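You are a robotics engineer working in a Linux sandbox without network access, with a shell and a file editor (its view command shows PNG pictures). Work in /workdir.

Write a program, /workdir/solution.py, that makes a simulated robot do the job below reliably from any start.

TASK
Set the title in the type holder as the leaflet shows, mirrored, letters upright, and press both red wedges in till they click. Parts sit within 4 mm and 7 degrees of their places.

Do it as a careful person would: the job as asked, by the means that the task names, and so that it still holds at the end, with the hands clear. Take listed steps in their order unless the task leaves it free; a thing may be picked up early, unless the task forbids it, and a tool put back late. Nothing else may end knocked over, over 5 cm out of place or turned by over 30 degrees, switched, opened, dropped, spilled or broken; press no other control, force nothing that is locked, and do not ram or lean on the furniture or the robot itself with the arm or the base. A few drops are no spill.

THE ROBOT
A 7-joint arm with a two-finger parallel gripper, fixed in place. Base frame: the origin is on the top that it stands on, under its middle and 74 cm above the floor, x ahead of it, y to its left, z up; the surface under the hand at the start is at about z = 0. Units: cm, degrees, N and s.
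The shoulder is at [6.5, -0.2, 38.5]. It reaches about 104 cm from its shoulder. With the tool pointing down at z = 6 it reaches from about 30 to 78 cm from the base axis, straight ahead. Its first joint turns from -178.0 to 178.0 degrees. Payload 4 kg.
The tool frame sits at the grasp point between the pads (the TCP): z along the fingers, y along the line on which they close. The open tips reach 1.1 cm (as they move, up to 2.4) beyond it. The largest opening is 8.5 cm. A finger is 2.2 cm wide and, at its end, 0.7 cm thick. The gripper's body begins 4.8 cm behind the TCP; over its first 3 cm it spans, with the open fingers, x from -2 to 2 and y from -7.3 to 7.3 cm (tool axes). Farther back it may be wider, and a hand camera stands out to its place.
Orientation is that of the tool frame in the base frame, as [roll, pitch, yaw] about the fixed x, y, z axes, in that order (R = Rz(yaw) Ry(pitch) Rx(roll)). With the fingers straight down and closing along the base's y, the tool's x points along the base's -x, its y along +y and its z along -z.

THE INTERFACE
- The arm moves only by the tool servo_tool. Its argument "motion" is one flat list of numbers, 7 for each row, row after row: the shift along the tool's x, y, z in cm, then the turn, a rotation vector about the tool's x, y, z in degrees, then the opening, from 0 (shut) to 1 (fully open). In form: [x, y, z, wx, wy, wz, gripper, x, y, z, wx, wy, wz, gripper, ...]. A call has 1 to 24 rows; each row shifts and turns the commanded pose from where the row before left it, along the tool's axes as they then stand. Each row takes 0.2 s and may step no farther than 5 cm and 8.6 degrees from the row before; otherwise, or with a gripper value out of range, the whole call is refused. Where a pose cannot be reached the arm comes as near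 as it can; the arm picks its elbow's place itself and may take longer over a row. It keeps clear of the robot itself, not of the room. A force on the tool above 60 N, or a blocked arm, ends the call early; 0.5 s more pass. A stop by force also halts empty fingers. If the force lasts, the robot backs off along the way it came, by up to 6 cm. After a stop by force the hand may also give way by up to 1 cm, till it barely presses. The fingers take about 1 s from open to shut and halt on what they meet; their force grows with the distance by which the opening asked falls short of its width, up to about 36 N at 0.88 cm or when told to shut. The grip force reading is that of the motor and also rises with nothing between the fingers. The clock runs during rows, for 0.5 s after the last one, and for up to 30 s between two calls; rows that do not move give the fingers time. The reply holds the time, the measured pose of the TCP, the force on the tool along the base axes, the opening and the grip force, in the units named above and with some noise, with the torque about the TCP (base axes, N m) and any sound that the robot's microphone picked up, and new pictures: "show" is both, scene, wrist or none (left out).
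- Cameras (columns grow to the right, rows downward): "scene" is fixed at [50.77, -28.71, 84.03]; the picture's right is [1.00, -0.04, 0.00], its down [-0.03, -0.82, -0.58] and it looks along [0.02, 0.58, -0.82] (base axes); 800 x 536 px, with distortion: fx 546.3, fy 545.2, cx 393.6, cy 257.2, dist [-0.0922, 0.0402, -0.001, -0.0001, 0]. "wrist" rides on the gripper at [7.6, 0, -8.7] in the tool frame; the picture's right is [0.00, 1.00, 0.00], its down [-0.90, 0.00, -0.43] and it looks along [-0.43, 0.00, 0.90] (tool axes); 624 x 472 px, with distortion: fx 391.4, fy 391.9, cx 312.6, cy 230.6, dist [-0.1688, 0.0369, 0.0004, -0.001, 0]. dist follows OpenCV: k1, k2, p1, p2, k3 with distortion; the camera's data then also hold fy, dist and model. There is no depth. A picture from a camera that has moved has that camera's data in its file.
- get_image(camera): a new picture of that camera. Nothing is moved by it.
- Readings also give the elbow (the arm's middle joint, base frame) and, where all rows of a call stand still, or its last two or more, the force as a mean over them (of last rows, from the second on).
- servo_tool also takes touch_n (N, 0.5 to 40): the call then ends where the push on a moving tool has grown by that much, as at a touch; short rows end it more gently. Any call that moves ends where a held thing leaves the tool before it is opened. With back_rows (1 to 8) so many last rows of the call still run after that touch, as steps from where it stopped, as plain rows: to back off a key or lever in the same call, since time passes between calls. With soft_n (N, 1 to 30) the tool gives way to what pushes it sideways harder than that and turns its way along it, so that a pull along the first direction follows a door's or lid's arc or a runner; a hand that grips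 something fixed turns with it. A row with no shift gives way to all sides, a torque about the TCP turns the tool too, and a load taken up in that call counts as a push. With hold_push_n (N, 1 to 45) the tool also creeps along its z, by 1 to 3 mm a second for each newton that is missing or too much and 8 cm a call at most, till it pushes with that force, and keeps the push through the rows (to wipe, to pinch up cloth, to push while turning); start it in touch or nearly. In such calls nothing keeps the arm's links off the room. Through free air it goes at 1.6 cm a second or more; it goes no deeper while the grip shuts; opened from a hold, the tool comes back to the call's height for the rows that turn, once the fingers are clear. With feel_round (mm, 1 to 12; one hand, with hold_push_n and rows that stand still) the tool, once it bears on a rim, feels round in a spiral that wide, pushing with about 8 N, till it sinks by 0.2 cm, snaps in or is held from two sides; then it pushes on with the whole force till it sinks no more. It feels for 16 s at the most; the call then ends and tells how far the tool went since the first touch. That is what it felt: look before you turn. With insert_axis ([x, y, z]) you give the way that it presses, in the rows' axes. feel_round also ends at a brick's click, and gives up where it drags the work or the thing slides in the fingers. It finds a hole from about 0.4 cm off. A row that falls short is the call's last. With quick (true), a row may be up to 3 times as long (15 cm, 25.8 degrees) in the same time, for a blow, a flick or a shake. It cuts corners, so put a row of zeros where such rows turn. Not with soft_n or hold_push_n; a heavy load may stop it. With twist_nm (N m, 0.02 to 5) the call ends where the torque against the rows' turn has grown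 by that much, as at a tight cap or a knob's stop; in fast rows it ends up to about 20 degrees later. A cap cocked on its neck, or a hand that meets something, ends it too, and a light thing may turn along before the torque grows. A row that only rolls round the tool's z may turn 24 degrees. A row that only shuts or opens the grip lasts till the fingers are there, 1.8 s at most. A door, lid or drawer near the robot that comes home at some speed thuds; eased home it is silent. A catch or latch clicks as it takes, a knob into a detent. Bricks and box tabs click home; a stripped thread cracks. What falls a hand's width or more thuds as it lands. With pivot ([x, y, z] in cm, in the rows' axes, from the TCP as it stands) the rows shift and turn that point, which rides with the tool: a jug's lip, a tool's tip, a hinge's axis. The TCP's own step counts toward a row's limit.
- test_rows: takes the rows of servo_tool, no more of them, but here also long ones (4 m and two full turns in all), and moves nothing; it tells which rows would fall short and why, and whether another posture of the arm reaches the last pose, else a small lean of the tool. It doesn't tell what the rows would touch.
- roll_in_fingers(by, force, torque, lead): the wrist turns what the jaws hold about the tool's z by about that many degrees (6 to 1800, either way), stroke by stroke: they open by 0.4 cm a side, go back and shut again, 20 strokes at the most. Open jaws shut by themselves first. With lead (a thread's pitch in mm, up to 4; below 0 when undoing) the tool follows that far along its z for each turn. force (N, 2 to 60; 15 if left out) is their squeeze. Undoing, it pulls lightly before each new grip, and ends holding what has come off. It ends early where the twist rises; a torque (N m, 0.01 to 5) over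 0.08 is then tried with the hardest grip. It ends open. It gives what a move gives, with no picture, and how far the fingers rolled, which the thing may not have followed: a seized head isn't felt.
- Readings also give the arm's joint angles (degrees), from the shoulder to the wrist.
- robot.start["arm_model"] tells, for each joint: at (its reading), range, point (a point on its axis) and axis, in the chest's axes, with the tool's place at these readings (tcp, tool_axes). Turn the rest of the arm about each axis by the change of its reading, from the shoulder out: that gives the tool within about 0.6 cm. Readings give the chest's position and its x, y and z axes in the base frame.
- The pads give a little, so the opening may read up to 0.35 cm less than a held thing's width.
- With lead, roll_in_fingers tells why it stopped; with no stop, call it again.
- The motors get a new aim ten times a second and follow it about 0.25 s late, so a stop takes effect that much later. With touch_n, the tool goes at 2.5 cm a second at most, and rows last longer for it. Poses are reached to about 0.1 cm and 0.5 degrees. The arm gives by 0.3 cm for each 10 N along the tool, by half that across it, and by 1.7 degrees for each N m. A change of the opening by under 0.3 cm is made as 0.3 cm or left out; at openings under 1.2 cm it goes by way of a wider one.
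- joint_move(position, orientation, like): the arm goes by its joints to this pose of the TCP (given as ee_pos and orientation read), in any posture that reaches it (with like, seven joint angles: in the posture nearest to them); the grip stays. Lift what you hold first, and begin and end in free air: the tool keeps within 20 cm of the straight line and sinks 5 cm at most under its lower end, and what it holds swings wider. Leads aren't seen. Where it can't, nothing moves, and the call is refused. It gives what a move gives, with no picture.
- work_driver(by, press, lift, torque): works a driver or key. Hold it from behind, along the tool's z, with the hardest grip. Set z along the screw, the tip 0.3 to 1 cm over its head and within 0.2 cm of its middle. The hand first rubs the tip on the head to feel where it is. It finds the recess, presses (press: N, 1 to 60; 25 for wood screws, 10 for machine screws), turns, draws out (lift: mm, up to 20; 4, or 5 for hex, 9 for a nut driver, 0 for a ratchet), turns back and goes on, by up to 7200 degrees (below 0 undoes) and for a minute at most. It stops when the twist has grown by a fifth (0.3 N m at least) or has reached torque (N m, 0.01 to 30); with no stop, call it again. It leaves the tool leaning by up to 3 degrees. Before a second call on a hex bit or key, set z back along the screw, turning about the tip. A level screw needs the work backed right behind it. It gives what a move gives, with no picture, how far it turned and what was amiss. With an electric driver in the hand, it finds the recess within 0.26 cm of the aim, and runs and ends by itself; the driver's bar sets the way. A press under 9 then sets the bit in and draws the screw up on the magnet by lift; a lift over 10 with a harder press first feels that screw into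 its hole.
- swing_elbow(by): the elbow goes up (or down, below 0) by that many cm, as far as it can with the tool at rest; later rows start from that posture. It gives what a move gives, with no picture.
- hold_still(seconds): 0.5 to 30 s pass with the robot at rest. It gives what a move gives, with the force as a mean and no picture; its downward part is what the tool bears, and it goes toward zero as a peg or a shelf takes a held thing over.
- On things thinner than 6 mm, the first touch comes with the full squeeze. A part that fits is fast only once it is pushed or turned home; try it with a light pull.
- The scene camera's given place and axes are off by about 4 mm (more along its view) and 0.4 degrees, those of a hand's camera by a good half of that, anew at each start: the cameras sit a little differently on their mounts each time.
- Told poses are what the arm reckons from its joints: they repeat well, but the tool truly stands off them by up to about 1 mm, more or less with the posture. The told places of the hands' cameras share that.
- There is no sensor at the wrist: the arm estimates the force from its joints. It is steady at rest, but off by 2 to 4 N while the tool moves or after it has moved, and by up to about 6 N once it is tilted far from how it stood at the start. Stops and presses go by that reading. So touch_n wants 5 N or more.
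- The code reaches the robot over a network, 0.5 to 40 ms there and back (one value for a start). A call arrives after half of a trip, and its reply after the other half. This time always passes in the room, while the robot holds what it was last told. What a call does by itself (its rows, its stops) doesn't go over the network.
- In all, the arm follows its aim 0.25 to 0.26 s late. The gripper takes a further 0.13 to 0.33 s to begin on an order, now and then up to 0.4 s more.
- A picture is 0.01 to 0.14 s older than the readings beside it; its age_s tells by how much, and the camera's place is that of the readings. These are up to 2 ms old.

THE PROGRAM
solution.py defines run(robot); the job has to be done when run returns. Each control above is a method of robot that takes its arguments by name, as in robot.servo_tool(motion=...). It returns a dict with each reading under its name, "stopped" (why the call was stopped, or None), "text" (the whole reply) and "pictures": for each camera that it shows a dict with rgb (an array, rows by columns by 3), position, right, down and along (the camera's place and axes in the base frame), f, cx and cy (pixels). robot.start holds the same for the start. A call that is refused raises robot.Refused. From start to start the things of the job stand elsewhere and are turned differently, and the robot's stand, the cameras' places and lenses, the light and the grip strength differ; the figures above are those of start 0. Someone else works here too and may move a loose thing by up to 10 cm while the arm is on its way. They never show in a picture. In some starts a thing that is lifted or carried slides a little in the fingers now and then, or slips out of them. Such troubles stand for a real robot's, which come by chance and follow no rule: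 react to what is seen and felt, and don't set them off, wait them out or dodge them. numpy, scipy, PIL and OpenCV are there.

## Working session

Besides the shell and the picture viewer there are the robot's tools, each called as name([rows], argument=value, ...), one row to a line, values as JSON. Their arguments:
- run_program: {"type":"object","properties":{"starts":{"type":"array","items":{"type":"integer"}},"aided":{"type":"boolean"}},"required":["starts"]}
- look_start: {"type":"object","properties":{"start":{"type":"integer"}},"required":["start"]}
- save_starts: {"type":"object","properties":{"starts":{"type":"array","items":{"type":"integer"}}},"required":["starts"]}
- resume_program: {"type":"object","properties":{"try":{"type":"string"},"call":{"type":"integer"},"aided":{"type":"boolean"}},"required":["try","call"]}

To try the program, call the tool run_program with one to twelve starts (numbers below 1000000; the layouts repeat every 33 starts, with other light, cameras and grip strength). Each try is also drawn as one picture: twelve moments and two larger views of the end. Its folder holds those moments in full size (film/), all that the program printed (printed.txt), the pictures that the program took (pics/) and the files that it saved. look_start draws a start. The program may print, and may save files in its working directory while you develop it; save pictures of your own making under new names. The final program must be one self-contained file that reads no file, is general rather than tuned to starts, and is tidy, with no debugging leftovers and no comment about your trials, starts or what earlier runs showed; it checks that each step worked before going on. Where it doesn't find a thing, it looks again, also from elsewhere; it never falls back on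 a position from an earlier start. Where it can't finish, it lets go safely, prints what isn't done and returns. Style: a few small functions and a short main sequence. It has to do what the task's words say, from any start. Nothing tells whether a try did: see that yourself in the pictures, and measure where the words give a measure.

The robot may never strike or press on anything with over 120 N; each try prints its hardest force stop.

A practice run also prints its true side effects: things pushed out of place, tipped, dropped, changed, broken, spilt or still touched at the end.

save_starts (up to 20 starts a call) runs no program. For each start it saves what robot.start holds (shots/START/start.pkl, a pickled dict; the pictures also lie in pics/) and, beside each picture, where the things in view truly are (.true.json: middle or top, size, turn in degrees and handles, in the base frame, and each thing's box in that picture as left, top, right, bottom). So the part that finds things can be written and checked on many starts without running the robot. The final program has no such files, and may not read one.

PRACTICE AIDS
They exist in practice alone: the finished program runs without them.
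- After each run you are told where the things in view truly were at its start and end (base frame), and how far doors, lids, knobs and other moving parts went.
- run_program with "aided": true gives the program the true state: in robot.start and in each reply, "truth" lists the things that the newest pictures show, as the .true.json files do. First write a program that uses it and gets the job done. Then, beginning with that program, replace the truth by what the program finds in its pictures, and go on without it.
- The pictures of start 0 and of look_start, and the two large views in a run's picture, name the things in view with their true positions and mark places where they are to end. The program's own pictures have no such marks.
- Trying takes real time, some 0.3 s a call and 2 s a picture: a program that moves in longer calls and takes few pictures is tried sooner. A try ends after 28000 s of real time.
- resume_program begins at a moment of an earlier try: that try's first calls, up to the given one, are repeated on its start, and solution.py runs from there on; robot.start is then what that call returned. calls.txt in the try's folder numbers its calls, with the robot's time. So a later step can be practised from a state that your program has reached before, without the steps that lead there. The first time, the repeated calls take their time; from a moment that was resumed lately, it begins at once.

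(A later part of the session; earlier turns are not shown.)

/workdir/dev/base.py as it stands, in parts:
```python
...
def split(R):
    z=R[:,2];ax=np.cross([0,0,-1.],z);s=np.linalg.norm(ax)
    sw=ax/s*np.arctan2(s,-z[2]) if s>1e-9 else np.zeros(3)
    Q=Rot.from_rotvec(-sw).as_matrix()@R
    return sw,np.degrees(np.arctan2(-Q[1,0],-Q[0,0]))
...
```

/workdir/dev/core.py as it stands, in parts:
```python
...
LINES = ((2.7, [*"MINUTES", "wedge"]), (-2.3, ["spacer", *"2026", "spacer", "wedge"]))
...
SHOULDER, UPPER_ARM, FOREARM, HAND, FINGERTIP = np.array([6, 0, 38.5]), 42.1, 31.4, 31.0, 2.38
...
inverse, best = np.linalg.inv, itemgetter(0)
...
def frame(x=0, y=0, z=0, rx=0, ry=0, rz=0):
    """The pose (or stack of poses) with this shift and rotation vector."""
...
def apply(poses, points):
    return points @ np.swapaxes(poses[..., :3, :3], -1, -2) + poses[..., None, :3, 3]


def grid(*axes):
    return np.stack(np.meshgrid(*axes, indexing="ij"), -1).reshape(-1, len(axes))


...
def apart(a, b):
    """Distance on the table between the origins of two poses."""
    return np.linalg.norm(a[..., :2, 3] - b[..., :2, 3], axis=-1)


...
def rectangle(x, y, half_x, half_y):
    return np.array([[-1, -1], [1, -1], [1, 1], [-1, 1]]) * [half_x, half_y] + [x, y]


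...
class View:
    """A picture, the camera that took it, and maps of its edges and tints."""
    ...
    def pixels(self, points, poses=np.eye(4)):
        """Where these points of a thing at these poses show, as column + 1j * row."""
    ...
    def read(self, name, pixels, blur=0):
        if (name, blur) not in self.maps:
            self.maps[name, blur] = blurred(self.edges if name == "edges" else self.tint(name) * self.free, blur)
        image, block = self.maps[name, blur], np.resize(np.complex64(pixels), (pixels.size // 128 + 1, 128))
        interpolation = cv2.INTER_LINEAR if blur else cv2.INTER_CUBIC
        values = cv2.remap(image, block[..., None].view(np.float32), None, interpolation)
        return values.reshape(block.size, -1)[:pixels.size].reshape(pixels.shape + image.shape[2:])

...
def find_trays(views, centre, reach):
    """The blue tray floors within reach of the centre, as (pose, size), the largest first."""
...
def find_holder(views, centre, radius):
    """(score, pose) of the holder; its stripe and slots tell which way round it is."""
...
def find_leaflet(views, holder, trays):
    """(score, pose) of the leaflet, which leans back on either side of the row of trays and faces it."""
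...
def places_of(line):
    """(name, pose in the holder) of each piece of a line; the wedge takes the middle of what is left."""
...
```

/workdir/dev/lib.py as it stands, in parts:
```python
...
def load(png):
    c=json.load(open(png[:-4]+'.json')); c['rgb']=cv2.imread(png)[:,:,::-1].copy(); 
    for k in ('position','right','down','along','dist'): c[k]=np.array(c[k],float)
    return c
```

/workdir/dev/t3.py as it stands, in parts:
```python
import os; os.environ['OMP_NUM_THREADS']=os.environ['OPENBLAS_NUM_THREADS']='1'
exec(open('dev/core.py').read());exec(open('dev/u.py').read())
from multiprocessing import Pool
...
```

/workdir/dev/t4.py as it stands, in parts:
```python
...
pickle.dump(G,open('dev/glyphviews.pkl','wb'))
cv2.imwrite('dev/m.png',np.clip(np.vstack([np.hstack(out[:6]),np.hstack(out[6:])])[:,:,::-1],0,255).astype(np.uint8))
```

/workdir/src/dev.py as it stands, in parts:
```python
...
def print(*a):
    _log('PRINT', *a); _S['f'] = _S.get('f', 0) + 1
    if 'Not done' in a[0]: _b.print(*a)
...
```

run_program(starts=[330,332,335,338,340,342,344,347,349,354,358,361])

```text
start 330: the program ran to its end; ended at 784 s after 516 calls; force stops 0; side effects: none; picture: runs/039_start330/film.png
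truly, at the start (base frame, cm): type holder middle [51.2, 21.7, 1.2], turned 29.0 degrees; letter m type middle [35.6, 12.9, 1.9], turned 55.0 degrees; letter i type middle [40.6, 9.2, 1.9], turned 58.0 degrees; letter n type middle [42.4, 1.3, 1.9], turned 55.0 degrees; letter u type middle [37.5, 5.1, 1.9], turned 56.0 degrees; letter t type middle [29.4, 4.6, 1.9], turned 58.0 degrees; letter e type middle [39.3, -2.8, 1.9], turned 49.0 degrees; letter s type middle [32.5, 8.8, 1.9], turned 49.0 degrees; spacer block middle [58.3, 43.2, 1.8], turned 56.0 degrees; figure two type middle [61.4, 47.3, 1.9], turned 58.0 degrees; figure zero type middle [65.1, 31.6, 1.9], turned 56.0 degrees; figure two type middle [63.3, 39.5, 1.9], turned 55.0 degrees; figure six type middle [55.2, 39.0, 1.9], turned 47.0 degrees; spacer block middle [66.4, 43.6, 1.8], turned 47.0 degrees; locking wedge middle [68.2, 35.7, 2.2], turned 53.0 degrees; locking wedge middle [79.0, 46.3, 0.7], turned -16.0 degrees
truly, at the end (base frame, cm): type holder middle [51.2, 21.7, 1.2], turned 29.0 degrees; letter m type middle [54.6, 26.7, 2.8], turned 29.0 degrees; letter i type middle [53.1, 25.9, 2.8], turned 29.0 degrees; letter n type middle [51.9, 25.3, 2.8], turned 29.0 degrees; spacer block middle [56.7, 22.2, 2.7], turned 29.0 degrees; figure two type middle [52.5, 19.9, 2.8], turned 29.0 degrees; figure zero type middle [53.7, 20.5, 2.8], turned 29.0 degrees; figure two type middle [54.9, 21.2, 2.8], turned 29.0 degrees; figure six type middle [51.3, 19.2, 2.8], turned 29.0 degrees; spacer block middle [49.4, 18.1, 2.7], turned 29.0 degrees; locking wedge middle [47.4, 16.9, 3.1], turned 30.0 degrees; figure five type middle [60.1, 35.3, 1.9], turned 49.0 degrees; figure type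 tray middle [63.3, 39.5, 0.7], turned 53.0 degrees; spine title leaflet middle [26.8, 35.3, 13.3], turned 55.0 degrees; letter type tray middle [37.5, 5.1, 0.7], turned 53.0 degrees; letter r type middle [34.3, 0.9, 1.9], turned 47.0 degrees

start 332: the simulator could not run this start; take another

start 335: the program ran to its end; ended at 864 s after 541 calls; force stops 0; side effects: none; picture: runs/039_start335/film.png
truly, at the start (base frame, cm): type holder middle [48.2, 20.4, 1.2], turned -172.0 degrees; letter m type middle [29.0, 14.2, 1.9], turned 59.0 degrees; letter i type middle [34.2, 10.8, 1.9], turned 62.0 degrees; letter n type middle [36.6, 3.1, 1.9], turned 59.0 degrees; letter u type middle [31.4, 6.4, 1.9], turned 60.0 degrees; letter t type middle [23.4, 5.4, 1.9], turned 62.0 degrees; letter e type middle [33.8, -1.3, 1.9], turned 53.0 degrees; letter s type middle [26.2, 9.8, 1.9], turned 53.0 degrees; spacer block middle [49.5, 45.9, 1.8], turned 60.0 degrees; figure two type middle [52.4, 50.3, 1.9], turned 62.0 degrees; figure zero type middle [57.1, 34.8, 1.9], turned 60.0 degrees; figure two type middle [54.8, 42.5, 1.9], turned 59.0 degrees; figure six type middle [46.7, 41.5, 1.9], turned 51.0 degrees; spacer block middle [57.6, 46.9, 1.8], turned 51.0 degrees; locking wedge middle [60.0, 39.2, 2.2], turned 57.0 degrees; locking wedge middle [69.8, 51.3, 0.7], turned 6.0 degrees
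truly, at the end (base frame, cm): type holder middle [48.2, 20.4, 1.2], turned -172.0 degrees; letter m type middle [43.3, 16.9, 2.8], turned -172.0 degrees; letter i type middle [44.8, 17.2, 2.8], turned -172.0 degrees; letter n type middle [46.2, 17.4, 2.8], turned -172.0 degrees; letter u type middle [48.0, 17.6, 2.8], turned -172.0 degrees; letter t type middle [49.7, 17.8, 2.8], turned -172.0 degrees; letter e type middle [51.2, 18.0, 2.8], turned -172.0 degrees; letter s type middle [52.8, 18.3, 2.8], turned -172.0 degrees; spacer block middle [42.9, 21.9, 2.7], turned 8.0 degrees; figure two type middle [47.6, 22.6, 2.8], turned -172.0 degrees; figure zero type middle [46.3, 22.5, 2.8], turned -172.0 degrees; figure two type middle [45.0, 22.2, 2.8], turned -172.0 degrees; figure six type middle [49.0, 22.8, 2.8], turned -172.0 degrees; spacer block middle [51.2, 23.1, 2.7], turned 8.0 degrees; locking wedge middle [54.2, 18.5, 3.1], turned 8.0 degrees; locking wedge middle [53.5, 23.5, 3.1], turned -172.0 degrees

start 338: the program ran to its end; ended at 1029 s after 652 calls; force stops 0; side effects: none; picture: runs/039_start338/film.png
truly, at the start (base frame, cm): type holder middle [45.9, 23.5, 1.2], turned 177.0 degrees; letter m type middle [33.2, 12.6, 1.9], turned 59.0 degrees; letter i type middle [38.4, 9.3, 1.9], turned 62.0 degrees; letter n type middle [40.8, 1.6, 1.9], turned 59.0 degrees; letter u type middle [35.6, 4.9, 1.9], turned 60.0 degrees; letter t type middle [27.6, 3.9, 1.9], turned 62.0 degrees; letter e type middle [38.1, -2.8, 1.9], turned 53.0 degrees; letter s type middle [30.4, 8.2, 1.9], turned 53.0 degrees; spacer block middle [53.5, 44.5, 1.8], turned 60.0 degrees; figure two type middle [56.3, 48.9, 1.9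], turned 62.0 degrees; figure zero type middle [61.2, 33.4, 1.9], turned 60.0 degrees; figure two type middle [58.7, 41.2, 1.9], turned 59.0 degrees; figure six type middle [50.7, 40.1, 1.9], turned 51.0 degrees; spacer block middle [61.5, 45.5, 1.8], turned 51.0 degrees; locking wedge middle [71.1, 49.9, 0.7], turned -157.0 degrees; locking wedge middle [66.8, 42.2, 2.2], turned 57.0 degrees
truly, at the end (base frame, cm): type holder middle [45.9, 23.5, 1.2], turned 177.0 degrees; letter m type middle [40.4, 21.0, 2.8], turned 177.0 degrees; letter i type middle [42.0, 21.0, 2.8], turned 177.0 degrees; letter n type middle [43.4, 20.9, 2.8], turned 177.0 degrees; letter u type middle [45.2, 20.8, 2.8], turned 177.0 degrees; letter t type middle [46.9, 20.7, 2.8], turned 177.0 degrees; letter e type middle [48.5, 20.7, 2.8], turned 177.0 degrees; letter s type middle [49.9, 20.6, 2.8], turned 177.0 degrees; spacer block middle [41.0, 26.0, 2.7], turned 177.0 degrees; figure two type middle [45.7, 25.8, 2.8], turned 177.0 degrees; figure zero type middle [44.4, 25.9, 2.8], turned 177.0 degrees; figure two type middle [43.1, 25.9, 2.8], turned 177.0 degrees; figure six type middle [47.1, 25.7, 2.8], turned 177.0 degrees; spacer block middle [49.3, 25.7, 2.7], turned 177.0 degrees; locking wedge middle [51.7, 25.5, 3.1], turned -2.0 degrees; locking wedge middle [51.5, 20.5, 3.1], turned -3.0 degrees
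S: it slipped out of the fingers

start 340: the program ran to its end; ended at 764 s after 529 calls; force stops 0; side effects: none; picture: runs/039_start340/film.png
truly, at the start (base frame, cm): type holder middle [47.9, 2.3, 1.2], turned 38.0 degrees; letter m type middle [31.1, 1.2, 1.9], turned 36.0 degrees; letter i type middle [34.6, -4.0, 1.9], turned 39.0 degrees; letter n type middle [33.7, -12.0, 1.9], turned 36.0 degrees; letter u type middle [30.3, -6.9, 1.9], turned 37.0 degrees; letter t type middle [22.5, -4.6, 1.9], turned 39.0 degrees; letter e type middle [29.4, -14.9, 1.9], turned 30.0 degrees; letter s type middle [26.8, -1.7, 1.9], turned 30.0 degrees; spacer block middle [62.6, 22.2, 1.8], turned 37.0 degrees; figure two type middle [66.9, 25.1, 1.9], turned 39.0 degrees; figure zero type middle [65.1, 9.0, 1.9], turned 37.0 degrees; figure two type middle [66.0, 17.0, 1.9], turned 36.0 degrees; figure six type middle [58.3, 19.3, 1.9], turned 28.0 degrees; spacer block middle [70.4, 19.9, 1.8], turned 28.0 degrees; locking wedge middle [69.5, 11.8, 2.2], turned 34.0 degrees; locking wedge middle [82.1, 21.6, 0.7], turned 132.0 degrees
truly, at the end (base frame, cm): type holder middle [47.9, 2.3, 1.2], turned 38.0 degrees; letter m type middle [50.4, 7.7, 2.8], turned 38.0 degrees; letter i type middle [49.1, 6.7, 2.8], turned 38.0 degrees; letter n type middle [48.0, 5.8, 2.8], turned 38.0 degrees; letter u type middle [46.6, 4.7, 2.8], turned 38.0 degrees; letter t type middle [45.3, 3.7, 2.8], turned 39.0 degrees; letter e type middle [44.0, 2.7, 2.8], turned 39.0 degrees; letter s type middle [42.9, 1.9, 2.8], turned 38.0 degrees; spacer block middle [53.2, 3.5, 2.7], turned 38.0 degrees; figure two type middle [49.5, 0.7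, 2.8], turned 38.0 degrees; figure zero type middle [50.6, 1.4, 2.8], turned 38.0 degrees; figure two type middle [51.6, 2.3, 2.8], turned 38.0 degrees; figure six type middle [48.4, -0.3, 2.8], turned 38.0 degrees; spacer block middle [46.6, -1.6, 2.7], turned 38.0 degrees; locking wedge middle [41.7, 0.9, 3.1], turned 38.0 degrees; locking wedge middle [44.8, -3.1, 3.1], turned -142.0 degrees
6: it slipped out of the fingers

start 342: the program ran to its end; ended at 970 s after 635 calls; force stops 0; side effects: none; picture: runs/039_start342/film.png
truly, at the start (base frame, cm): type holder middle [34.7, 42.2, 1.2], turned 161.0 degrees; letter m type middle [22.3, 24.8, 1.9], turned 85.0 degrees; letter i type middle [28.4, 24.0, 1.9], turned 88.0 degrees; letter n type middle [33.9, 18.0, 1.9], turned 85.0 degrees; letter u type middle [27.8, 18.8, 1.9], turned 86.0 degrees; letter t type middle [20.9, 14.5, 1.9], turned 88.0 degrees; letter e type middle [33.2, 12.9, 1.9], turned 79.0 degrees; letter s type middle [21.6, 19.6, 1.9], turned 79.0 degrees; spacer block middle [27.2, 62.3, 1.8], turned 86.0 degrees; figure two type middle [27.8, 67.4, 1.9], turned 88.0 degrees; figure zero type middle [38.8, 55.5, 1.9], turned 86.0 degrees; figure two type middle [33.3, 61.5, 1.9], turned 85.0 degrees; figure six type middle [26.5, 57.1, 1.9], turned 77.0 degrees; spacer block middle [34.0, 66.6, 1.8], turned 77.0 degrees; locking wedge middle [39.5, 60.7, 2.2], turned 83.0 degrees; locking wedge middle [39.9, 74.8, 0.7], turned 159.0 degrees
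truly, at the end (base frame, cm): type holder middle [34.7, 42.2, 1.2], turned 161.0 degrees; letter m type middle [28.8, 41.5, 2.8], turned 160.0 degrees; letter i type middle [30.3, 40.9, 2.8], turned 160.0 degrees; letter n type middle [31.6, 40.4, 2.8], turned 160.0 degrees; letter u type middle [33.3, 39.9, 2.8], turned 160.0 degrees; letter t type middle [34.9, 39.3, 2.8], turned 160.0 degrees; letter e type middle [36.3, 38.8, 2.8], turned 160.0 degrees; letter s type middle [37.7, 38.3, 2.8], turned 161.0 degrees; spacer block middle [30.8, 46.1, 2.7], turned 160.0 degrees; figure two type middle [35.2, 44.4, 2.8], turned 160.0 degrees; figure zero type middle [34.0, 44.9, 2.8], turned 160.0 degrees; figure two type middle [32.7, 45.4, 2.8], turned 160.0 degrees; figure six type middle [36.5, 44.0, 2.8], turned 160.0 degrees; spacer block middle [38.6, 43.3, 2.7], turned 160.0 degrees; locking wedge middle [39.2, 37.8, 3.1], turned 160.0 degrees; locking wedge middle [40.8, 42.5, 3.1], turned 161.0 degrees
N: it is no longer where it was
E: it slipped out of the fingers
0: it slipped out of the fingers

start 344: the program ran to its end; ended at 982 s after 637 calls; force stops 0; side effects: none; picture: runs/039_start344/film.png
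truly, at the start (base frame, cm): type holder middle [55.2, 0.4, 1.2], turned 154.0 degrees; letter m type middle [34.7, 0.5, 1.9], turned 36.0 degrees; letter i type middle [38.2, -4.7, 1.9], turned 39.0 degrees; letter n type middle [37.3, -12.7, 1.9], turned 36.0 degrees; letter u type middle [33.8, -7.5, 1.9], turned 37.0 degrees; letter t type middle [26.1, -5.3, 1.9], turned 39.0 degrees; letter e type middle [32.9, -15.6, 1.9], turned 30.0 degrees; letter s type middle [30.4, -2.4, 1.9], turned 30.0 degrees; spacer block middle [66.2, 21.4, 1.8], turned 37.0 degrees; figure two type middle [70.5, 24.3, 1.9], turned 39.0 degrees; figure zero type middle [68.7, 8.2, 1.9], turned 37.0 degrees; figure two type middle [69.6, 16.3, 1.9], turned 36.0 degrees; figure six type middle [61.9, 18.6, 1.9], turned 28.0 degrees; spacer block middle [74.0, 19.2, 1.8], turned 28.0 degrees; locking wedge middle [84.5, 14.4, 0.7], turned 77.0 degrees; locking wedge middle [87.8, 19.4, 0.7], turned -46.0 degrees
truly, at the end (base frame, cm): type holder middle [55.2, 0.4, 1.2], turned 154.0 degrees; letter m type middle [49.2, 0.4, 2.8], turned 154.0 degrees; letter i type middle [50.7, -0.3, 2.8], turned 153.0 degrees; letter n type middle [51.9, -1.0, 2.8], turned 153.0 degrees; letter u type middle [53.5, -1.8, 2.8], turned 153.0 degrees; letter t type middle [55.0, -2.5, 2.8], turned 153.0 degrees; letter e type middle [56.4, -3.2, 2.8], turned 153.0 degrees; letter s type middle [57.7, -3.8, 2.8], turned 153.0 degrees; spacer block middle [51.7, 4.7, 2.7], turned 154.0 degrees; figure two type middle [56.0, 2.6, 2.8], turned 154.0 degrees; figure zero type middle [54.8, 3.1, 2.8], turned 154.0 degrees; figure two type middle [53.6, 3.8, 2.8], turned 154.0 degrees; figure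 six type middle [57.2, 1.9, 2.8], turned 153.0 degrees; spacer block middle [59.2, 0.9, 2.7], turned -27.0 degrees; locking wedge middle [59.1, -4.5, 3.1], turned -27.0 degrees; locking wedge middle [61.3, -0.1, 3.1], turned 154.0 degrees

start 347: the program ran to its end; ended at 851 s after 562 calls; force stops 0; side effects: none; picture: runs/039_start347/film.png
truly, at the start (base frame, cm): type holder middle [50.1, 16.6, 1.2], turned 136.0 degrees; letter m type middle [30.4, 12.4, 1.9], turned 50.0 degrees; letter i type middle [35.0, 8.2, 1.9], turned 53.0 degrees; letter n type middle [36.0, 0.2, 1.9], turned 50.0 degrees; letter u type middle [31.5, 4.4, 1.9], turned 51.0 degrees; letter t type middle [23.4, 4.7, 1.9], turned 53.0 degrees; letter e type middle [32.5, -3.7, 1.9], turned 44.0 degrees; letter s type middle [26.9, 8.5, 1.9], turned 44.0 degrees; spacer block middle [55.8, 40.4, 1.8], turned 51.0 degrees; figure two type middle [59.3, 44.2, 1.9], turned 53.0 degrees; figure zero type middle [61.5, 28.2, 1.9], turned 51.0 degrees; figure two type middle [60.4, 36.2, 1.9], turned 50.0 degrees; figure six type middle [52.3, 36.5, 1.9], turned 42.0 degrees; spacer block middle [63.9, 40.0, 1.8], turned 42.0 degrees; locking wedge middle [65.0, 32.0, 2.2], turned 48.0 degrees; locking wedge middle [76.8, 43.5, 0.7], turned 152.0 degrees
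truly, at the end (base frame, cm): type holder middle [50.1, 16.6, 1.2], turned 136.0 degrees; letter m type middle [44.4, 18.4, 2.8], turned 136.0 degrees; letter i type middle [45.6, 17.3, 2.8], turned 136.0 degrees; letter n type middle [46.6, 16.2, 2.8], turned 136.0 degrees; letter u type middle [47.8, 15.0, 2.8], turned 135.0 degrees; letter t type middle [49.1, 13.9, 2.8], turned 135.0 degrees; letter e type middle [50.2, 12.8, 2.8], turned 135.0 degrees; letter s type middle [51.3, 11.8, 2.8], turned 137.0 degrees; spacer block middle [48.1, 21.7, 2.7], turned 136.0 degrees; figure two type middle [51.6, 18.4, 2.8], turned 136.0 degrees; figure zero type middle [50.6, 19.4, 2.8], turned 136.0 degrees; figure two type middle [49.6, 20.3, 2.8], turned 136.0 degrees; figure six type middle [52.5, 17.5, 2.8], turned 136.0 degrees; spacer block middle [54.1, 15.9, 2.7], turned 136.0 degrees; locking wedge middle [52.3, 10.7, 3.1], turned 136.0 degrees; locking wedge middle [55.8, 14.3, 3.1], turned -44.0 degrees
spacer: it slipped out of the fingers

start 349: the program ran to its end; ended at 922 s after 615 calls; force stops 0; side effects: none; picture: runs/039_start349/film.png
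truly, at the start (base frame, cm): type holder middle [51.6, 22.2, 1.2], turned -23.0 degrees; letter m type middle [30.1, 17.6, 1.9], turned 47.0 degrees; letter i type middle [34.5, 13.3, 1.9], turned 50.0 degrees; letter n type middle [35.2, 5.2, 1.9], turned 47.0 degrees; letter u type middle [30.8, 9.6, 1.9], turned 48.0 degrees; letter t type middle [22.8, 10.3, 1.9], turned 50.0 degrees; letter e type middle [31.5, 1.5, 1.9], turned 41.0 degrees; letter s type middle [26.4, 14.0, 1.9], turned 41.0 degrees; spacer block middle [56.8, 44.4, 1.8], turned 48.0 degrees; figure two type middle [60.5, 48.1, 1.9], turned 50.0 degrees; figure zero type middle [61.9, 32.0, 1.9], turned 48.0 degrees; figure two type middle [61.2, 40.0, 1.9], turned 47.0 degrees; figure six type middle [53.2, 40.7, 1.9], turned 39.0 degrees; spacer block middle [64.9, 43.7, 1.8], turned 39.0 degrees; locking wedge middle [79.7, 42.0, 0.7], turned 97.0 degrees; locking wedge middle [73.7, 44.1, 0.7], turned 134.0 degrees
truly, at the end (base frame, cm): type holder middle [51.6, 22.2, 1.2], turned -23.0 degrees; letter m type middle [57.6, 22.6, 2.8], turned -23.0 degrees; letter i type middle [56.1, 23.2, 2.8], turned -23.0 degrees; letter n type middle [54.8, 23.8, 2.8], turned -22.0 degrees; letter u type middle [53.2, 24.5, 2.8], turned -22.0 degrees; letter t type middle [51.6, 25.1, 2.8], turned -22.0 degrees; letter e type middle [50.2, 25.7, 2.8], turned -22.0 degrees; letter s type middle [48.9, 26.3, 2.8], turned -22.0 degrees; spacer block middle [55.4, 18.1, 2.7], turned -23.0 degrees; figure two type middle [51.0, 20.0, 2.8], turned -23.0 degrees; figure zero type middle [52.2, 19.5, 2.8], turned -23.0 degrees; figure two type middle [53.5, 18.9, 2.8], turned -23.0 degrees;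 figure six type middle [49.7, 20.5, 2.8], turned -22.0 degrees; spacer block middle [47.7, 21.4, 2.7], turned -22.0 degrees; locking wedge middle [45.5, 22.3, 3.1], turned -22.0 degrees; locking wedge middle [47.4, 26.9, 3.1], turned 158.0 degrees

start 354: the program ran to its end; ended at 834 s after 532 calls; force stops 0; side effects: none; picture: runs/039_start354/film.png
truly, at the start (base frame, cm): type holder middle [44.5, 23.1, 1.2], turned -124.0 degrees; letter m type middle [29.2, 35.3, 1.9], turned 2.0 degrees; letter i type middle [29.2, 29.1, 1.9], turned 5.0 degrees; letter n type middle [24.0, 22.9, 1.9], turned 2.0 degrees; letter u type middle [24.0, 29.1, 1.9], turned 3.0 degrees; letter t type middle [18.8, 35.3, 1.9], turned 5.0 degrees; letter e type middle [18.8, 22.9, 1.9], turned -4.0 degrees; letter s type middle [24.0, 35.3, 1.9], turned -4.0 degrees; spacer block middle [67.0, 35.3, 1.8], turned 3.0 degrees; figure two type middle [72.2, 35.3, 1.9], turned 5.0 degrees; figure zero type middle [61.8, 22.9, 1.9], turned 3.0 degrees; figure two type middle [67.0, 29.1, 1.9], turned 2.0 degrees; figure six type middle [61.8, 35.3, 1.9], turned -6.0 degrees; spacer block middle [72.2, 29.1, 1.8], turned -6.0 degrees; locking wedge middle [67.0, 22.9, 2.2], turned 0.0 degrees; locking wedge middle [79.9, 18.7, 0.7], turned -27.0 degrees
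truly, at the end (base frame, cm): type holder middle [44.5, 23.1, 1.2], turned -124.0 degrees; letter m type middle [43.7, 17.2, 2.8], turned -124.0 degrees; letter i type middle [44.6, 18.5, 2.8], turned -124.0 degrees; letter n type middle [45.4, 19.7, 2.8], turned -124.0 degrees; letter u type middle [46.4, 21.2, 2.8], turned -124.0 degrees; letter t type middle [47.3, 22.6, 2.8], turned -124.0 degrees; letter e type middle [48.2, 23.8, 2.8], turned -124.0 degrees; letter s type middle [49.0, 25.1, 2.8], turned -124.0 degrees; spacer block middle [39.8, 20.3, 2.7], turned -124.0 degrees; figure two type middle [42.4, 24.2, 2.8], turned -124.0 degrees; figure zero type middle [41.7, 23.1, 2.8], turned -124.0 degrees; figure two type middle [40.9, 22.0, 2.8], turned -124.0 degrees; figure six type middle [43.2, 25.4, 2.8], turned -124.0 degrees; spacer block middle [44.4, 27.3, 2.7], turned -124.0 degrees; locking wedge middle [49.9, 26.4, 3.1], turned 56.0 degrees; locking wedge middle [45.7, 29.2, 3.1], turned -125.0 degrees

start 358: the program ran to its end; ended at 1095 s after 761 calls; force stops 0; side effects: none; picture: runs/039_start358/film.png
truly, at the start (base frame, cm): type holder middle [26.7, 46.3, 1.2], turned 15.0 degrees; letter m type middle [34.0, 63.3, 1.9], turned -91.0 degrees; letter i type middle [27.8, 63.5, 1.9], turned -88.0 degrees; letter n type middle [21.8, 69.0, 1.9], turned -91.0 degrees; letter u type middle [28.0, 68.7, 1.9], turned -90.0 degrees; letter t type middle [34.4, 73.7, 1.9], turned -88.0 degrees; letter e type middle [22.0, 74.2, 1.9], turned -97.0 degrees; letter s type middle [34.2, 68.5, 1.9], turned -97.0 degrees; spacer block middle [32.3, 25.5, 1.8], turned -90.0 degrees; figure two type middle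 [32.0, 20.3, 1.9], turned -88.0 degrees; figure zero type middle [20.1, 31.2, 1.9], turned -90.0 degrees; figure two type middle [26.1, 25.8, 1.9], turned -91.0 degrees; figure six type middle [32.5, 30.7, 1.9], turned -99.0 degrees; spacer block middle [25.8, 20.6, 1.8], turned -99.0 degrees; locking wedge middle [19.9, 26.1, 2.2], turned -93.0 degrees; locking wedge middle [19.7, 20.9, 2.2], turned -93.0 degrees
truly, at the end (base frame, cm): type holder middle [26.7, 46.3, 1.2], turned 15.0 degrees; letter m type middle [31.2, 50.3, 2.8], turned 15.0 degrees; letter i type middle [29.6, 49.8, 2.8], turned 15.0 degrees; letter n type middle [28.2, 49.5, 2.8], turned 14.0 degrees; letter u type middle [26.5, 49.0, 2.8], turned 14.0 degrees; letter t type middle [24.9, 48.6, 2.8], turned 15.0 degrees; letter e type middle [23.4, 48.2, 2.8], turned 15.0 degrees; letter s type middle [22.0, 47.8, 2.8], turned 15.0 degrees; spacer block middle [32.1, 45.3, 2.7], turned 15.0 degrees; figure two type middle [27.6, 44.2, 2.8], turned 15.0 degrees; figure zero type middle [28.8, 44.5, 2.8], turned 15.0 degrees; figure two type middle [30.1, 44.8, 2.8], turned 15.0 degrees; figure six type middle [26.2, 43.8, 2.8], turned 15.0 degrees; spacer block middle [24.1, 43.2, 2.7], turned 15.0 degrees; locking wedge middle [20.5, 47.4, 3.1], turned 15.0 degrees; locking wedge middle [21.8, 42.6, 3.1], turned 16.0 degrees
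spacer: it slipped out of the fingers

start 361: the program ran to its end; ended at 881 s after 561 calls; force stops 0; side effects: none; picture: runs/039_start361/film.png
truly, at the start (base frame, cm): type holder middle [33.4, 8.6, 1.2], turned -118.0 degrees; letter m type middle [40.0, 24.0, 1.9], turned -97.0 degrees; letter i type middle [33.9, 24.9, 1.9], turned -94.0 degrees; letter n type middle [28.6, 31.0, 1.9], turned -97.0 degrees; letter u type middle [34.7, 30.1, 1.9], turned -96.0 degrees; letter t type middle [41.6, 34.2, 1.9], turned -94.0 degrees; letter e type middle [29.4, 36.2, 1.9], turned -103.0 degrees; letter s type middle [40.8, 29.1, 1.9], turned -103.0 degrees; spacer block middle [34.0, -13.4, 1.8], turned -96.0 degrees; figure two type middle [33.2, -18.5, 1.9], turned -94.0 degrees; figure zero type middle [22.6, -6.3, 1.9], turned -96.0 degrees; figure two type middle [27.9, -12.4, 1.9], turned -97.0 degrees; figure six type middle [34.9, -8.2, 1.9], turned -105.0 degrees; spacer block middle [27.1, -17.5, 1.8], turned -105.0 degrees; locking wedge middle [21.8, -11.4, 2.2], turned -99.0 degrees; locking wedge middle [21.7, -24.3, 0.7], turned -19.0 degrees
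truly, at the end (base frame, cm): type holder middle [33.4, 8.6, 1.2], turned -118.0 degrees; letter m type middle [33.3, 2.6, 2.8], turned -118.0 degrees; letter i type middle [34.0, 4.1, 2.8], turned -118.0 degrees; letter n type middle [34.7, 5.3, 2.8], turned -118.0 degrees; letter u type middle [35.6, 6.9, 2.8], turned -118.0 degrees; letter t type middle [36.3, 8.4, 2.8], turned -118.0 degrees; letter e type middle [37.0, 9.7, 2.8], turned -118.0 degrees; letter s type middle [37.7, 11.0, 2.8], turned -118.0 degrees; spacer block middle [29.1, 5.2, 2.7], turned -118.0 degrees; figure two type middle [31.3, 9.4, 2.8], turned -118.0 degrees; figure zero type middle [30.6, 8.3, 2.8], turned -118.0 degrees; figure two type middle [30.0, 7.1, 2.8], turned -118.0 degrees; figure six type middle [31.9, 10.7, 2.8], turned -118.0 degrees; spacer block middle [32.9, 12.7, 2.7], turned 62.0 degrees; locking wedge middle [38.4, 12.4, 3.1], turned 62.0 degrees; locking wedge middle [34.0, 14.7, 3.1], turned 62.0 degrees
6: the fingers did not close on it
wedge: it slipped out of the fingers
```

View /workdir/runs/039_start330/film.png

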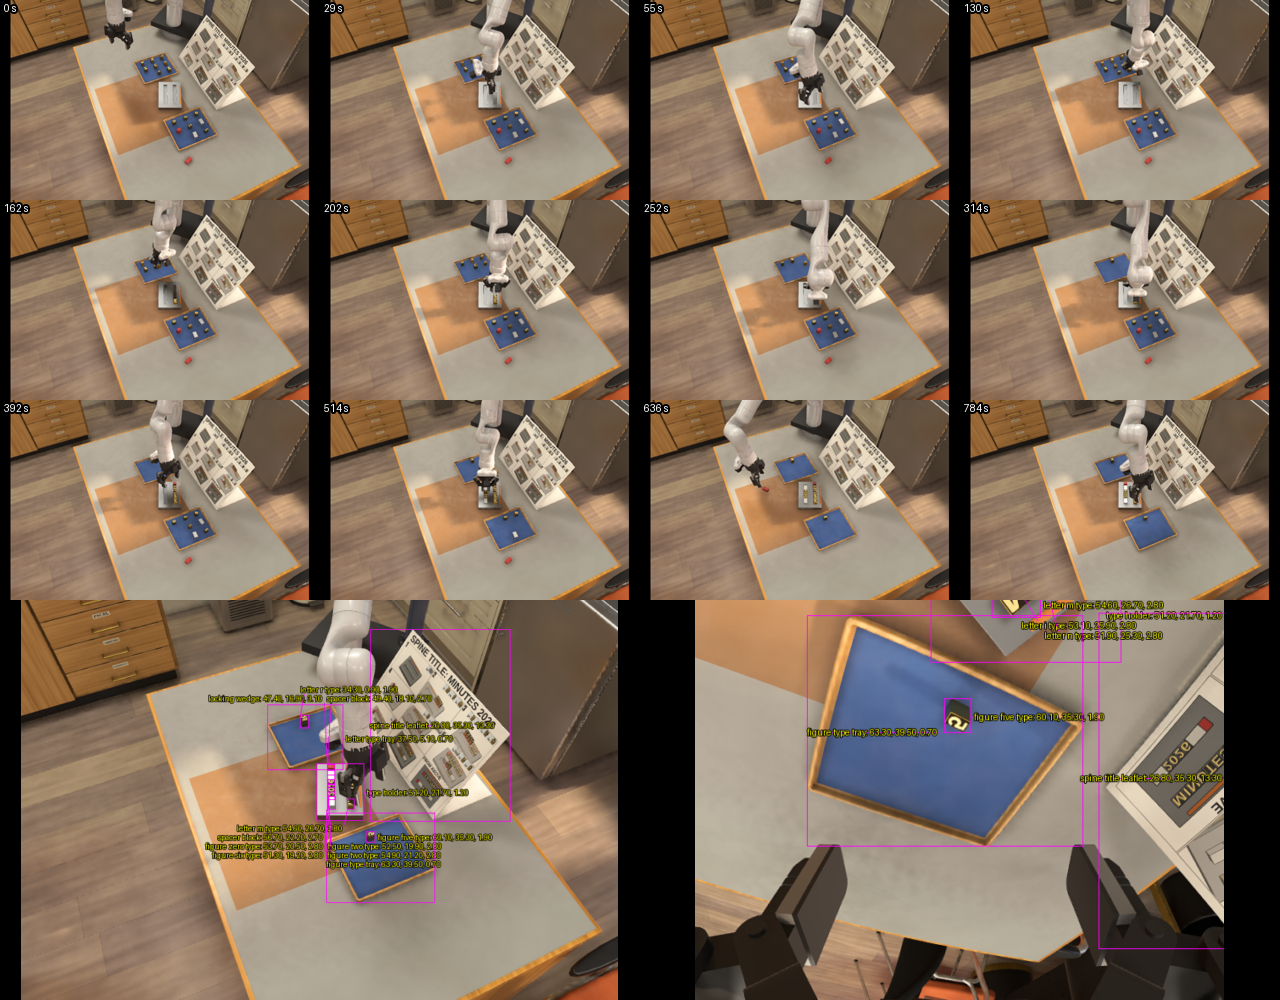

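```bash
cd /workdir; ls runs/039_start330 runs/039_start330/film; ls runs/039_start330/pics | tail -30; for d in runs/039_*; do echo $d; cat $d/printed.txt; done; tail -5 runs/039_start330/calls.txt
```

```text
runs/039_start330:
calls.txt
film
film.png
pics
printed.txt
solution.py

runs/039_start330/film:
00_0s.png
01_29s.png
02_55s.png
03_130s.png
04_162s.png
05_202s.png
06_252s.png
07_314s.png
08_392s.png
09_514s.png
10_636s.png
11_784s.png
484_wrist.json
484_wrist.png
488_wrist.json
488_wrist.png
493_wrist.json
493_wrist.png
496_wrist.json
496_wrist.png
506_wrist.json
506_wrist.png
516_wrist.json
516_wrist.png
520_wrist.json
520_wrist.png
524_wrist.json
524_wrist.png
528_wrist.json
528_wrist.png
543_wrist.json
543_wrist.png
546_wrist.json
546_wrist.png
549_wrist.json
549_wrist.png
552_wrist.json
552_wrist.png
556_wrist.json
556_wrist.png
560_wrist.json
560_wrist.png
runs/039_start330
runs/039_start335
runs/039_start338
S: it slipped out of the fingers
runs/039_start340
6: it slipped out of the fingers
runs/039_start342
N: it is no longer where it was
E: it slipped out of the fingers
0: it slipped out of the fingers
runs/039_start344
runs/039_start347
spacer: it slipped out of the fingers
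runs/039_start349
runs/039_start354
runs/039_start358
spacer: it slipped out of the fingers
runs/039_start361
6: the fingers did not close on it
wedge: it slipped out of the fingers
511 776.3 s test_rows
512 779.0 s servo_tool
513 781.7 s servo_tool
514 782.5 s servo_tool
515 783.9 s servo_tool
```

```bash
cd /workdir && cat runs/039_start330/pics/528_wrist.json; cat > dev/endv.py <<'E'
# endv.py PREFIX start:x,y,yaw ... -> rectified view of the holder from the last wrist picture that shows it whole
import sys,glob,json
exec(open('dev/core.py').read())
ims=[]
for a in sys.argv[2:]:
    s,c=a.split(':'); x,y,yaw=map(float,c.split(','))
    H=frame(x,y,4.2,rz=yaw); got=None
    for f in sorted(glob.glob(f'runs/{sys.argv[1]}_start{s}/pics/*_wrist.png'),key=lambda f:-int(f.split('/')[-1].split('_')[0])):
        p=json.load(open(f[:-3]+'json')); p['rgb']=cv2.imread(f)[...,::-1].copy()
        p.setdefault('f',p.get('fx'))
        v=View(p); px=v.pixels(np.c_[rectangle(0,0,7,4),np.zeros(4)],H)
        if px.real.min()>0 and px.real.max()<624 and px.imag.min()>0 and px.imag.max()<330: got=v;break
    g=grid(np.linspace(6.5,-6.5,260),np.linspace(-9.5,9.5,380),[0])[:,[1,0,2]]
    px=got.pixels(g,H).reshape(260,380)
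    im=cv2.remap(p['rgb'],np.float32(px.real),np.float32(px.imag),cv2.INTER_CUBIC)
    cv2.putText(im,f"{s} #{f.split('/')[-1][:-10]}",(4,16),0,.55,(255,255,0),2); ims.append(im)
while len(ims)%3: ims.append(ims[0]*0)
cv2.imwrite('dev/m.png',np.vstack([np.hstack(ims[i:i+3]) for i in range(0,len(ims),3)])[...,::-1])
E
python dev/endv.py 039 330:51.2,21.7,29 335:48.2,20.4,-172 338:45.9,23.5,177 340:47.9,2.3,38 342:34.7,42.2,161 344:55.2,0.4,154 347:50.1,16.6,136 349:51.6,22.2,-23 354:44.5,23.1,-124 358:26.7,46.3,15 361:33.4,8.6,-118
```

```text
{"position": [47.49, 7.51, 16.89], "right": [-0.9278, 0.3731, 0.0018], "down": [0.2847, 0.7048, 0.6499], "along": [0.2411, 0.6035, -0.7601], "f": 391.4, "cx": 312.6, "cy": 230.6, "fy": 391.9, "dist": [-0.1688, 0.0369, 0.0004, -0.001, 0], "model": "radial", "age_s": 0.027}
```

View /workdir/dev/m.png

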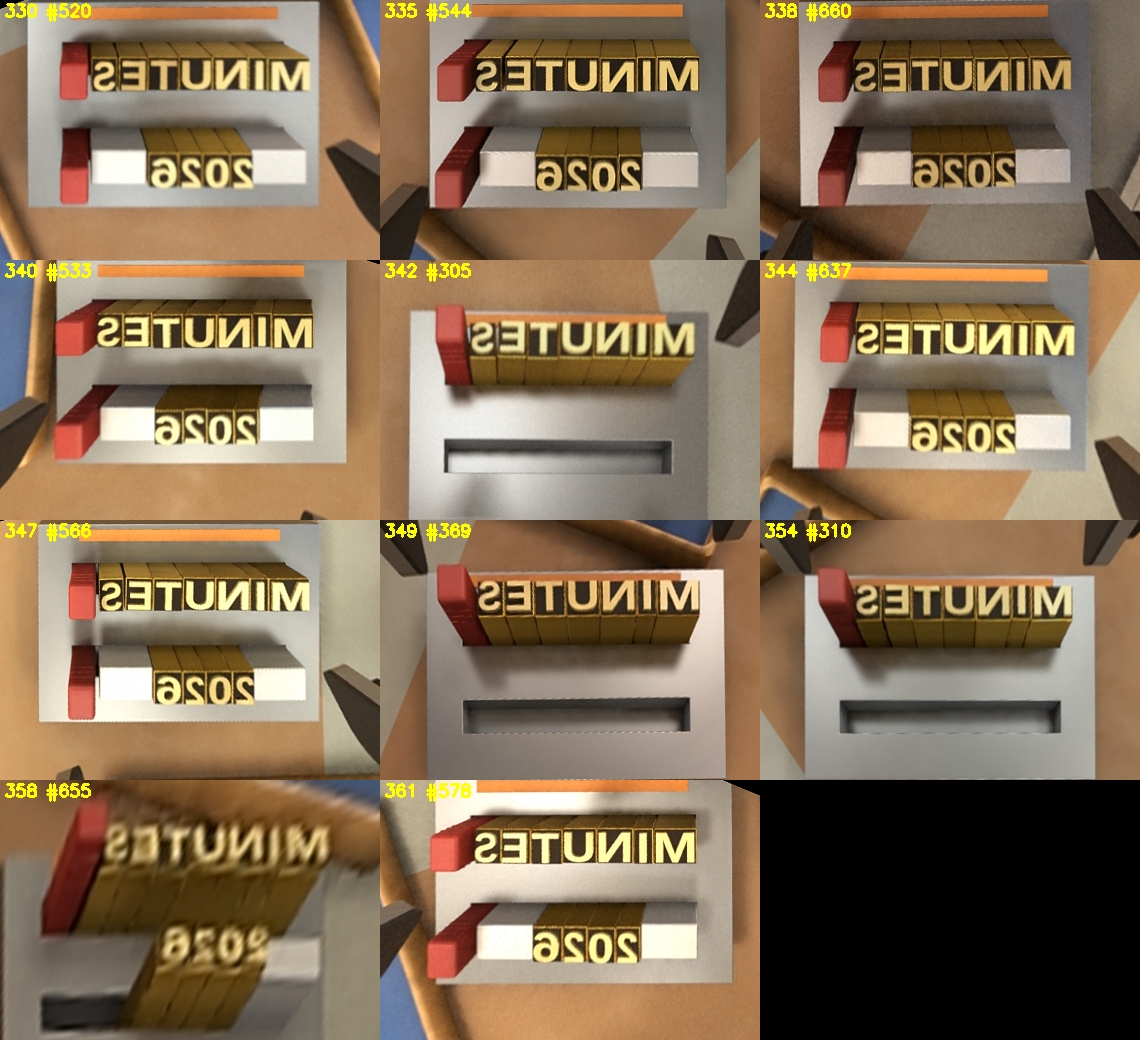

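```bash
cd /workdir && cat > dev/meas.py <<'E'
import sys
exec(open('dev/core.py').read())
P={}
for l in LINES:
    for n,p in places_of(l): P.setdefault(n,[]).append(p)
names=[*"MINUTES","spacer","2","0","2","6","spacer","wedge","wedge"]
for line in sys.stdin:
    s,h,*r=line.split(); x,y,yaw=map(float,h.split(',')); H=frame(x,y,rz=yaw); D=[]
    for n,t in zip(names,r):
        if t!='-': D.append((min(apart(H@p,frame(*map(float,t.split(',')))) for p in P[n]),n))
    print(s,len(D),'parts, worst %.1f mm (%s)'%(10*max(D)[0],max(D)[1]))
E
python dev/meas.py <<'E'
330 51.2,21.7,29 54.6,26.7 53.1,25.9 51.9,25.3 - - - - 56.7,22.2 52.5,19.9 53.7,20.5 54.9,21.2 51.3,19.2 49.4,18.1 47.4,16.9 -
335 48.2,20.4,-172 43.3,16.9 44.8,17.2 46.2,17.4 48.0,17.6 49.7,17.8 51.2,18.0 52.8,18.3 42.9,21.9 47.6,22.6 46.3,22.5 45.0,22.2 49.0,22.8 51.2,23.1 54.2,18.5 53.5,23.5
338 45.9,23.5,177 40.4,21.0 42.0,21.0 43.4,20.9 45.2,20.8 46.9,20.7 48.5,20.7 49.9,20.6 41.0,26.0 45.7,25.8 44.4,25.9 43.1,25.9 47.1,25.7 49.3,25.7 51.7,25.5 51.5,20.5
340 47.9,2.3,38 50.4,7.7 49.1,6.7 48.0,5.8 46.6,4.7 45.3,3.7 44.0,2.7 42.9,1.9 53.2,3.5 49.5,0.7 50.6,1.4 51.6,2.3 48.4,-0.3 46.6,-1.6 41.7,0.9 44.8,-3.1
342 34.7,42.2,161 28.8,41.5 30.3,40.9 31.6,40.4 33.3,39.9 34.9,39.3 36.3,38.8 37.7,38.3 30.8,46.1 35.2,44.4 34.0,44.9 32.7,45.4 36.5,44.0 38.6,43.3 39.2,37.8 40.8,42.5
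344 55.2,0.4,154 49.2,0.4 50.7,-0.3 51.9,-1.0 53.5,-1.8 55.0,-2.5 56.4,-3.2 57.7,-3.8 51.7,4.7 56.0,2.6 54.8,3.1 53.6,3.8 57.2,1.9 59.2,0.9 59.1,-4.5 61.3,-0.1
347 50.1,16.6,136 44.4,18.4 45.6,17.3 46.6,16.2 47.8,15.0 49.1,13.9 50.2,12.8 51.3,11.8 48.1,21.7 51.6,18.4 50.6,19.4 49.6,20.3 52.5,17.5 54.1,15.9 52.3,10.7 55.8,14.3
349 51.6,22.2,-23 57.6,22.6 56.1,23.2 54.8,23.8 53.2,24.5 51.6,25.1 50.2,25.7 48.9,26.3 55.4,18.1 51.0,20.0 52.2,19.5 53.5,18.9 49.7,20.5 47.7,21.4 45.5,22.3 47.4,26.9
354 44.5,23.1,-124 43.7,17.2 44.6,18.5 45.4,19.7 46.4,21.2 47.3,22.6 48.2,23.8 49.0,25.1 39.8,20.3 42.4,24.2 41.7,23.1 40.9,22.0 43.2,25.4 44.4,27.3 49.9,26.4 45.7,29.2
358 26.7,46.3,15 31.2,50.3 29.6,49.8 28.2,49.5 26.5,49.0 24.9,48.6 23.4,48.2 22.0,47.8 32.1,45.3 27.6,44.2 28.8,44.5 30.1,44.8 26.2,43.8 24.1,43.2 20.5,47.4 21.8,42.6
361 33.4,8.6,-118 33.3,2.6 34.0,4.1 34.7,5.3 35.6,6.9 36.3,8.4 37.0,9.7 37.7,11.0 29.1,5.2 31.3,9.4 30.6,8.3 30.0,7.1 31.9,10.7 32.9,12.7 38.4,12.4 34.0,14.7
E
ls dev | head -80; ls dev/*leaf* 2>/dev/null
```

```text
330 10 parts, worst 1.3 mm (2)
335 15 parts, worst 1.1 mm (E)
338 15 parts, worst 1.2 mm (spacer)
340 15 parts, worst 1.3 mm (E)
342 15 parts, worst 1.2 mm (spacer)
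344 15 parts, worst 1.0 mm (I)
347 15 parts, worst 0.9 mm (S)
349 15 parts, worst 1.5 mm (2)
354 15 parts, worst 1.4 mm (spacer)
358 15 parts, worst 0.9 mm (2)
361 15 parts, worst 1.1 mm (spacer)
an.py
arm2.py
base.py
cache_0.pkl
cache_1.pkl
cache_10.pkl
cache_11.pkl
cache_12.pkl
cache_13.pkl
cache_14.pkl
cache_15.pkl
cache_16.pkl
cache_17.pkl
cache_18.pkl
cache_19.pkl
cache_2.pkl
cache_20.pkl
cache_21.pkl
cache_22.pkl
cache_23.pkl
cache_24.pkl
cache_25.pkl
cache_26.pkl
cache_27.pkl
cache_28.pkl
cache_29.pkl
cache_3.pkl
cache_30.pkl
cache_31.pkl
cache_32.pkl
cache_4.pkl
cache_5.pkl
cache_6.pkl
cache_7.pkl
cache_8.pkl
cache_9.pkl
cams.py
core.py
core_old.py
ed.py
endv.py
er.py
g.sh
glyphviews.pkl
hr.py
kin.py
l2.py
l64.py
l_show.py
l_stat.py
lg.py
lib.py
lref.py
lstat.pkl
m.png
m0.png
m12.png
m16.png
m18.png
m2.png
m4.png
m8.png
meas.py
moved.py
nick.py
null.py
offs.py
pa1.txt
pa2.txt
plan_all.py
rect.py
s1.py
s2.py
s3.py
s4.py
s5.py
src_bak16
src_bak_031
sway.py
t.py
```

```bash
cd /workdir && python - <<'E'
import glob,json
exec(open('dev/core.py').read())
exec(open('dev/u.py').read())
import pickle
bestv=[]
for f in glob.glob('runs/038_*/v0*.pkl'):
    d=pickle.load(open(f,'rb'))
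    if d['leaflet'] is None or int(f[-7:-4])<15: continue
    p=dict(d['pic']); enc=p['rgb']; p['rgb']=np.full((8,8,3),100,np.uint8)
    v=View(p,d['mount'])
    g=grid(np.linspace(-20,20,9),np.linspace(-14,12,7),[0])
    loc=apply(inverse(v.pose)@d['leaflet'],g)
    px=v.pixels(g,d['leaflet'])
    ok=(px.real>0)&(px.real<624)&(px.imag>0)&(px.imag<400)&(loc[:,2]>3)&(np.hypot(loc[:,0],loc[:,1])<1.2*loc[:,2])
    bestv.append((ok.mean(),f))
bestv.sort(reverse=True); print(bestv[:5])
ims=[]
for _,f in bestv[:2]:
    d=pickle.load(open(f,'rb')); p=dict(d['pic']); p['rgb']=cv2.imdecode(p['rgb'],1); v=View(p,d['mount'])
    g=grid(np.linspace(16,-16,700),np.linspace(-22,22,960),[0])[:,[1,0,2]]
    px=v.pixels(g,d['leaflet']).reshape(700,960)
    ims.append(cv2.remap(p['rgb'],np.float32(px.real),np.float32(px.imag),cv2.INTER_CUBIC))
cv2.imwrite('dev/m.png',np.vstack(ims)[...,::-1])
E
```

```text
[(np.float64(0.20634920634920634), 'runs/038_start315/v087.pkl'), (np.float64(0.20634920634920634), 'runs/038_start315/v083.pkl'), (np.float64(0.20634920634920634), 'runs/038_start315/v016.pkl'), (np.float64(0.20634920634920634), 'runs/038_start315/v015.pkl'), (np.float64(0.19047619047619047), 'runs/038_start320/v045.pkl')]
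```

```bash
cd /workdir && ls runs | head -8; find . -iname "*leaf*" | head; ls pics | head; python - <<'E'
import glob,json
exec(open('dev/core.py').read())
p=json.load(open('start0/pics/000_scene.json')); p['rgb']=cv2.imread('start0/pics/000_scene.png')[...,::-1].copy()
vs=[View(p)]
tr=find_trays(vs,frame(*SHOULDER),95)[:2]
h=find_holder(vs,(tr[0][0]+tr[1][0])/2,18)[1]; L=find_leaflet(vs,h,tr)[1]
b=[]
for f in glob.glob('runs/00*_start0/pics/*_wrist.json'):
    q=json.load(open(f)); q['rgb']=np.full((8,8,3),100,np.uint8); v=View(q)
    g=grid(np.linspace(-20,20,9),np.linspace(-14,12,7),[0]); loc=apply(inverse(v.pose)@L,g); px=v.pixels(g,L)
    ok=(px.real>0)&(px.real<624)&(px.imag>0)&(px.imag<400)&(loc[:,2]>3)&(np.hypot(loc[:,0],loc[:,1])<1.2*loc[:,2])
    b.append((ok.mean(),f))
b.sort(reverse=True); print(b[:4])
ims=[]
for f in [x[1] for x in b[:2]]:
    q=json.load(open(f)); q['rgb']=cv2.imread(f[:-4]+'png')[...,::-1].copy(); v=View(q)
    g=grid(np.linspace(16,-16,700),np.linspace(-22,22,960),[0])[:,[1,0,2]]
    px=v.pixels(g,L).reshape(700,960)
    ims.append(cv2.remap(q['rgb'],np.float32(px.real),np.float32(px.imag),cv2.INTER_CUBIC))
cv2.imwrite('dev/m.png',np.vstack(ims)[...,::-1])
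E
```

```text
003_start7
004_start0
005_start0
006_start0
007_start0
008_start0
013_start0
013_start1
[]Traceback (most recent call last):
  File "<stdin>", line 20, in <module>
    return _nx.concatenate(arrs, 0, dtype=dtype, casting=casting)
           ~~~~~~~~~~~~~~~^^^^^^^^^^^^^^^^^^^^^^^^^^^^^^^^^^^^^^^
ValueError: need at least one array to concatenate
```

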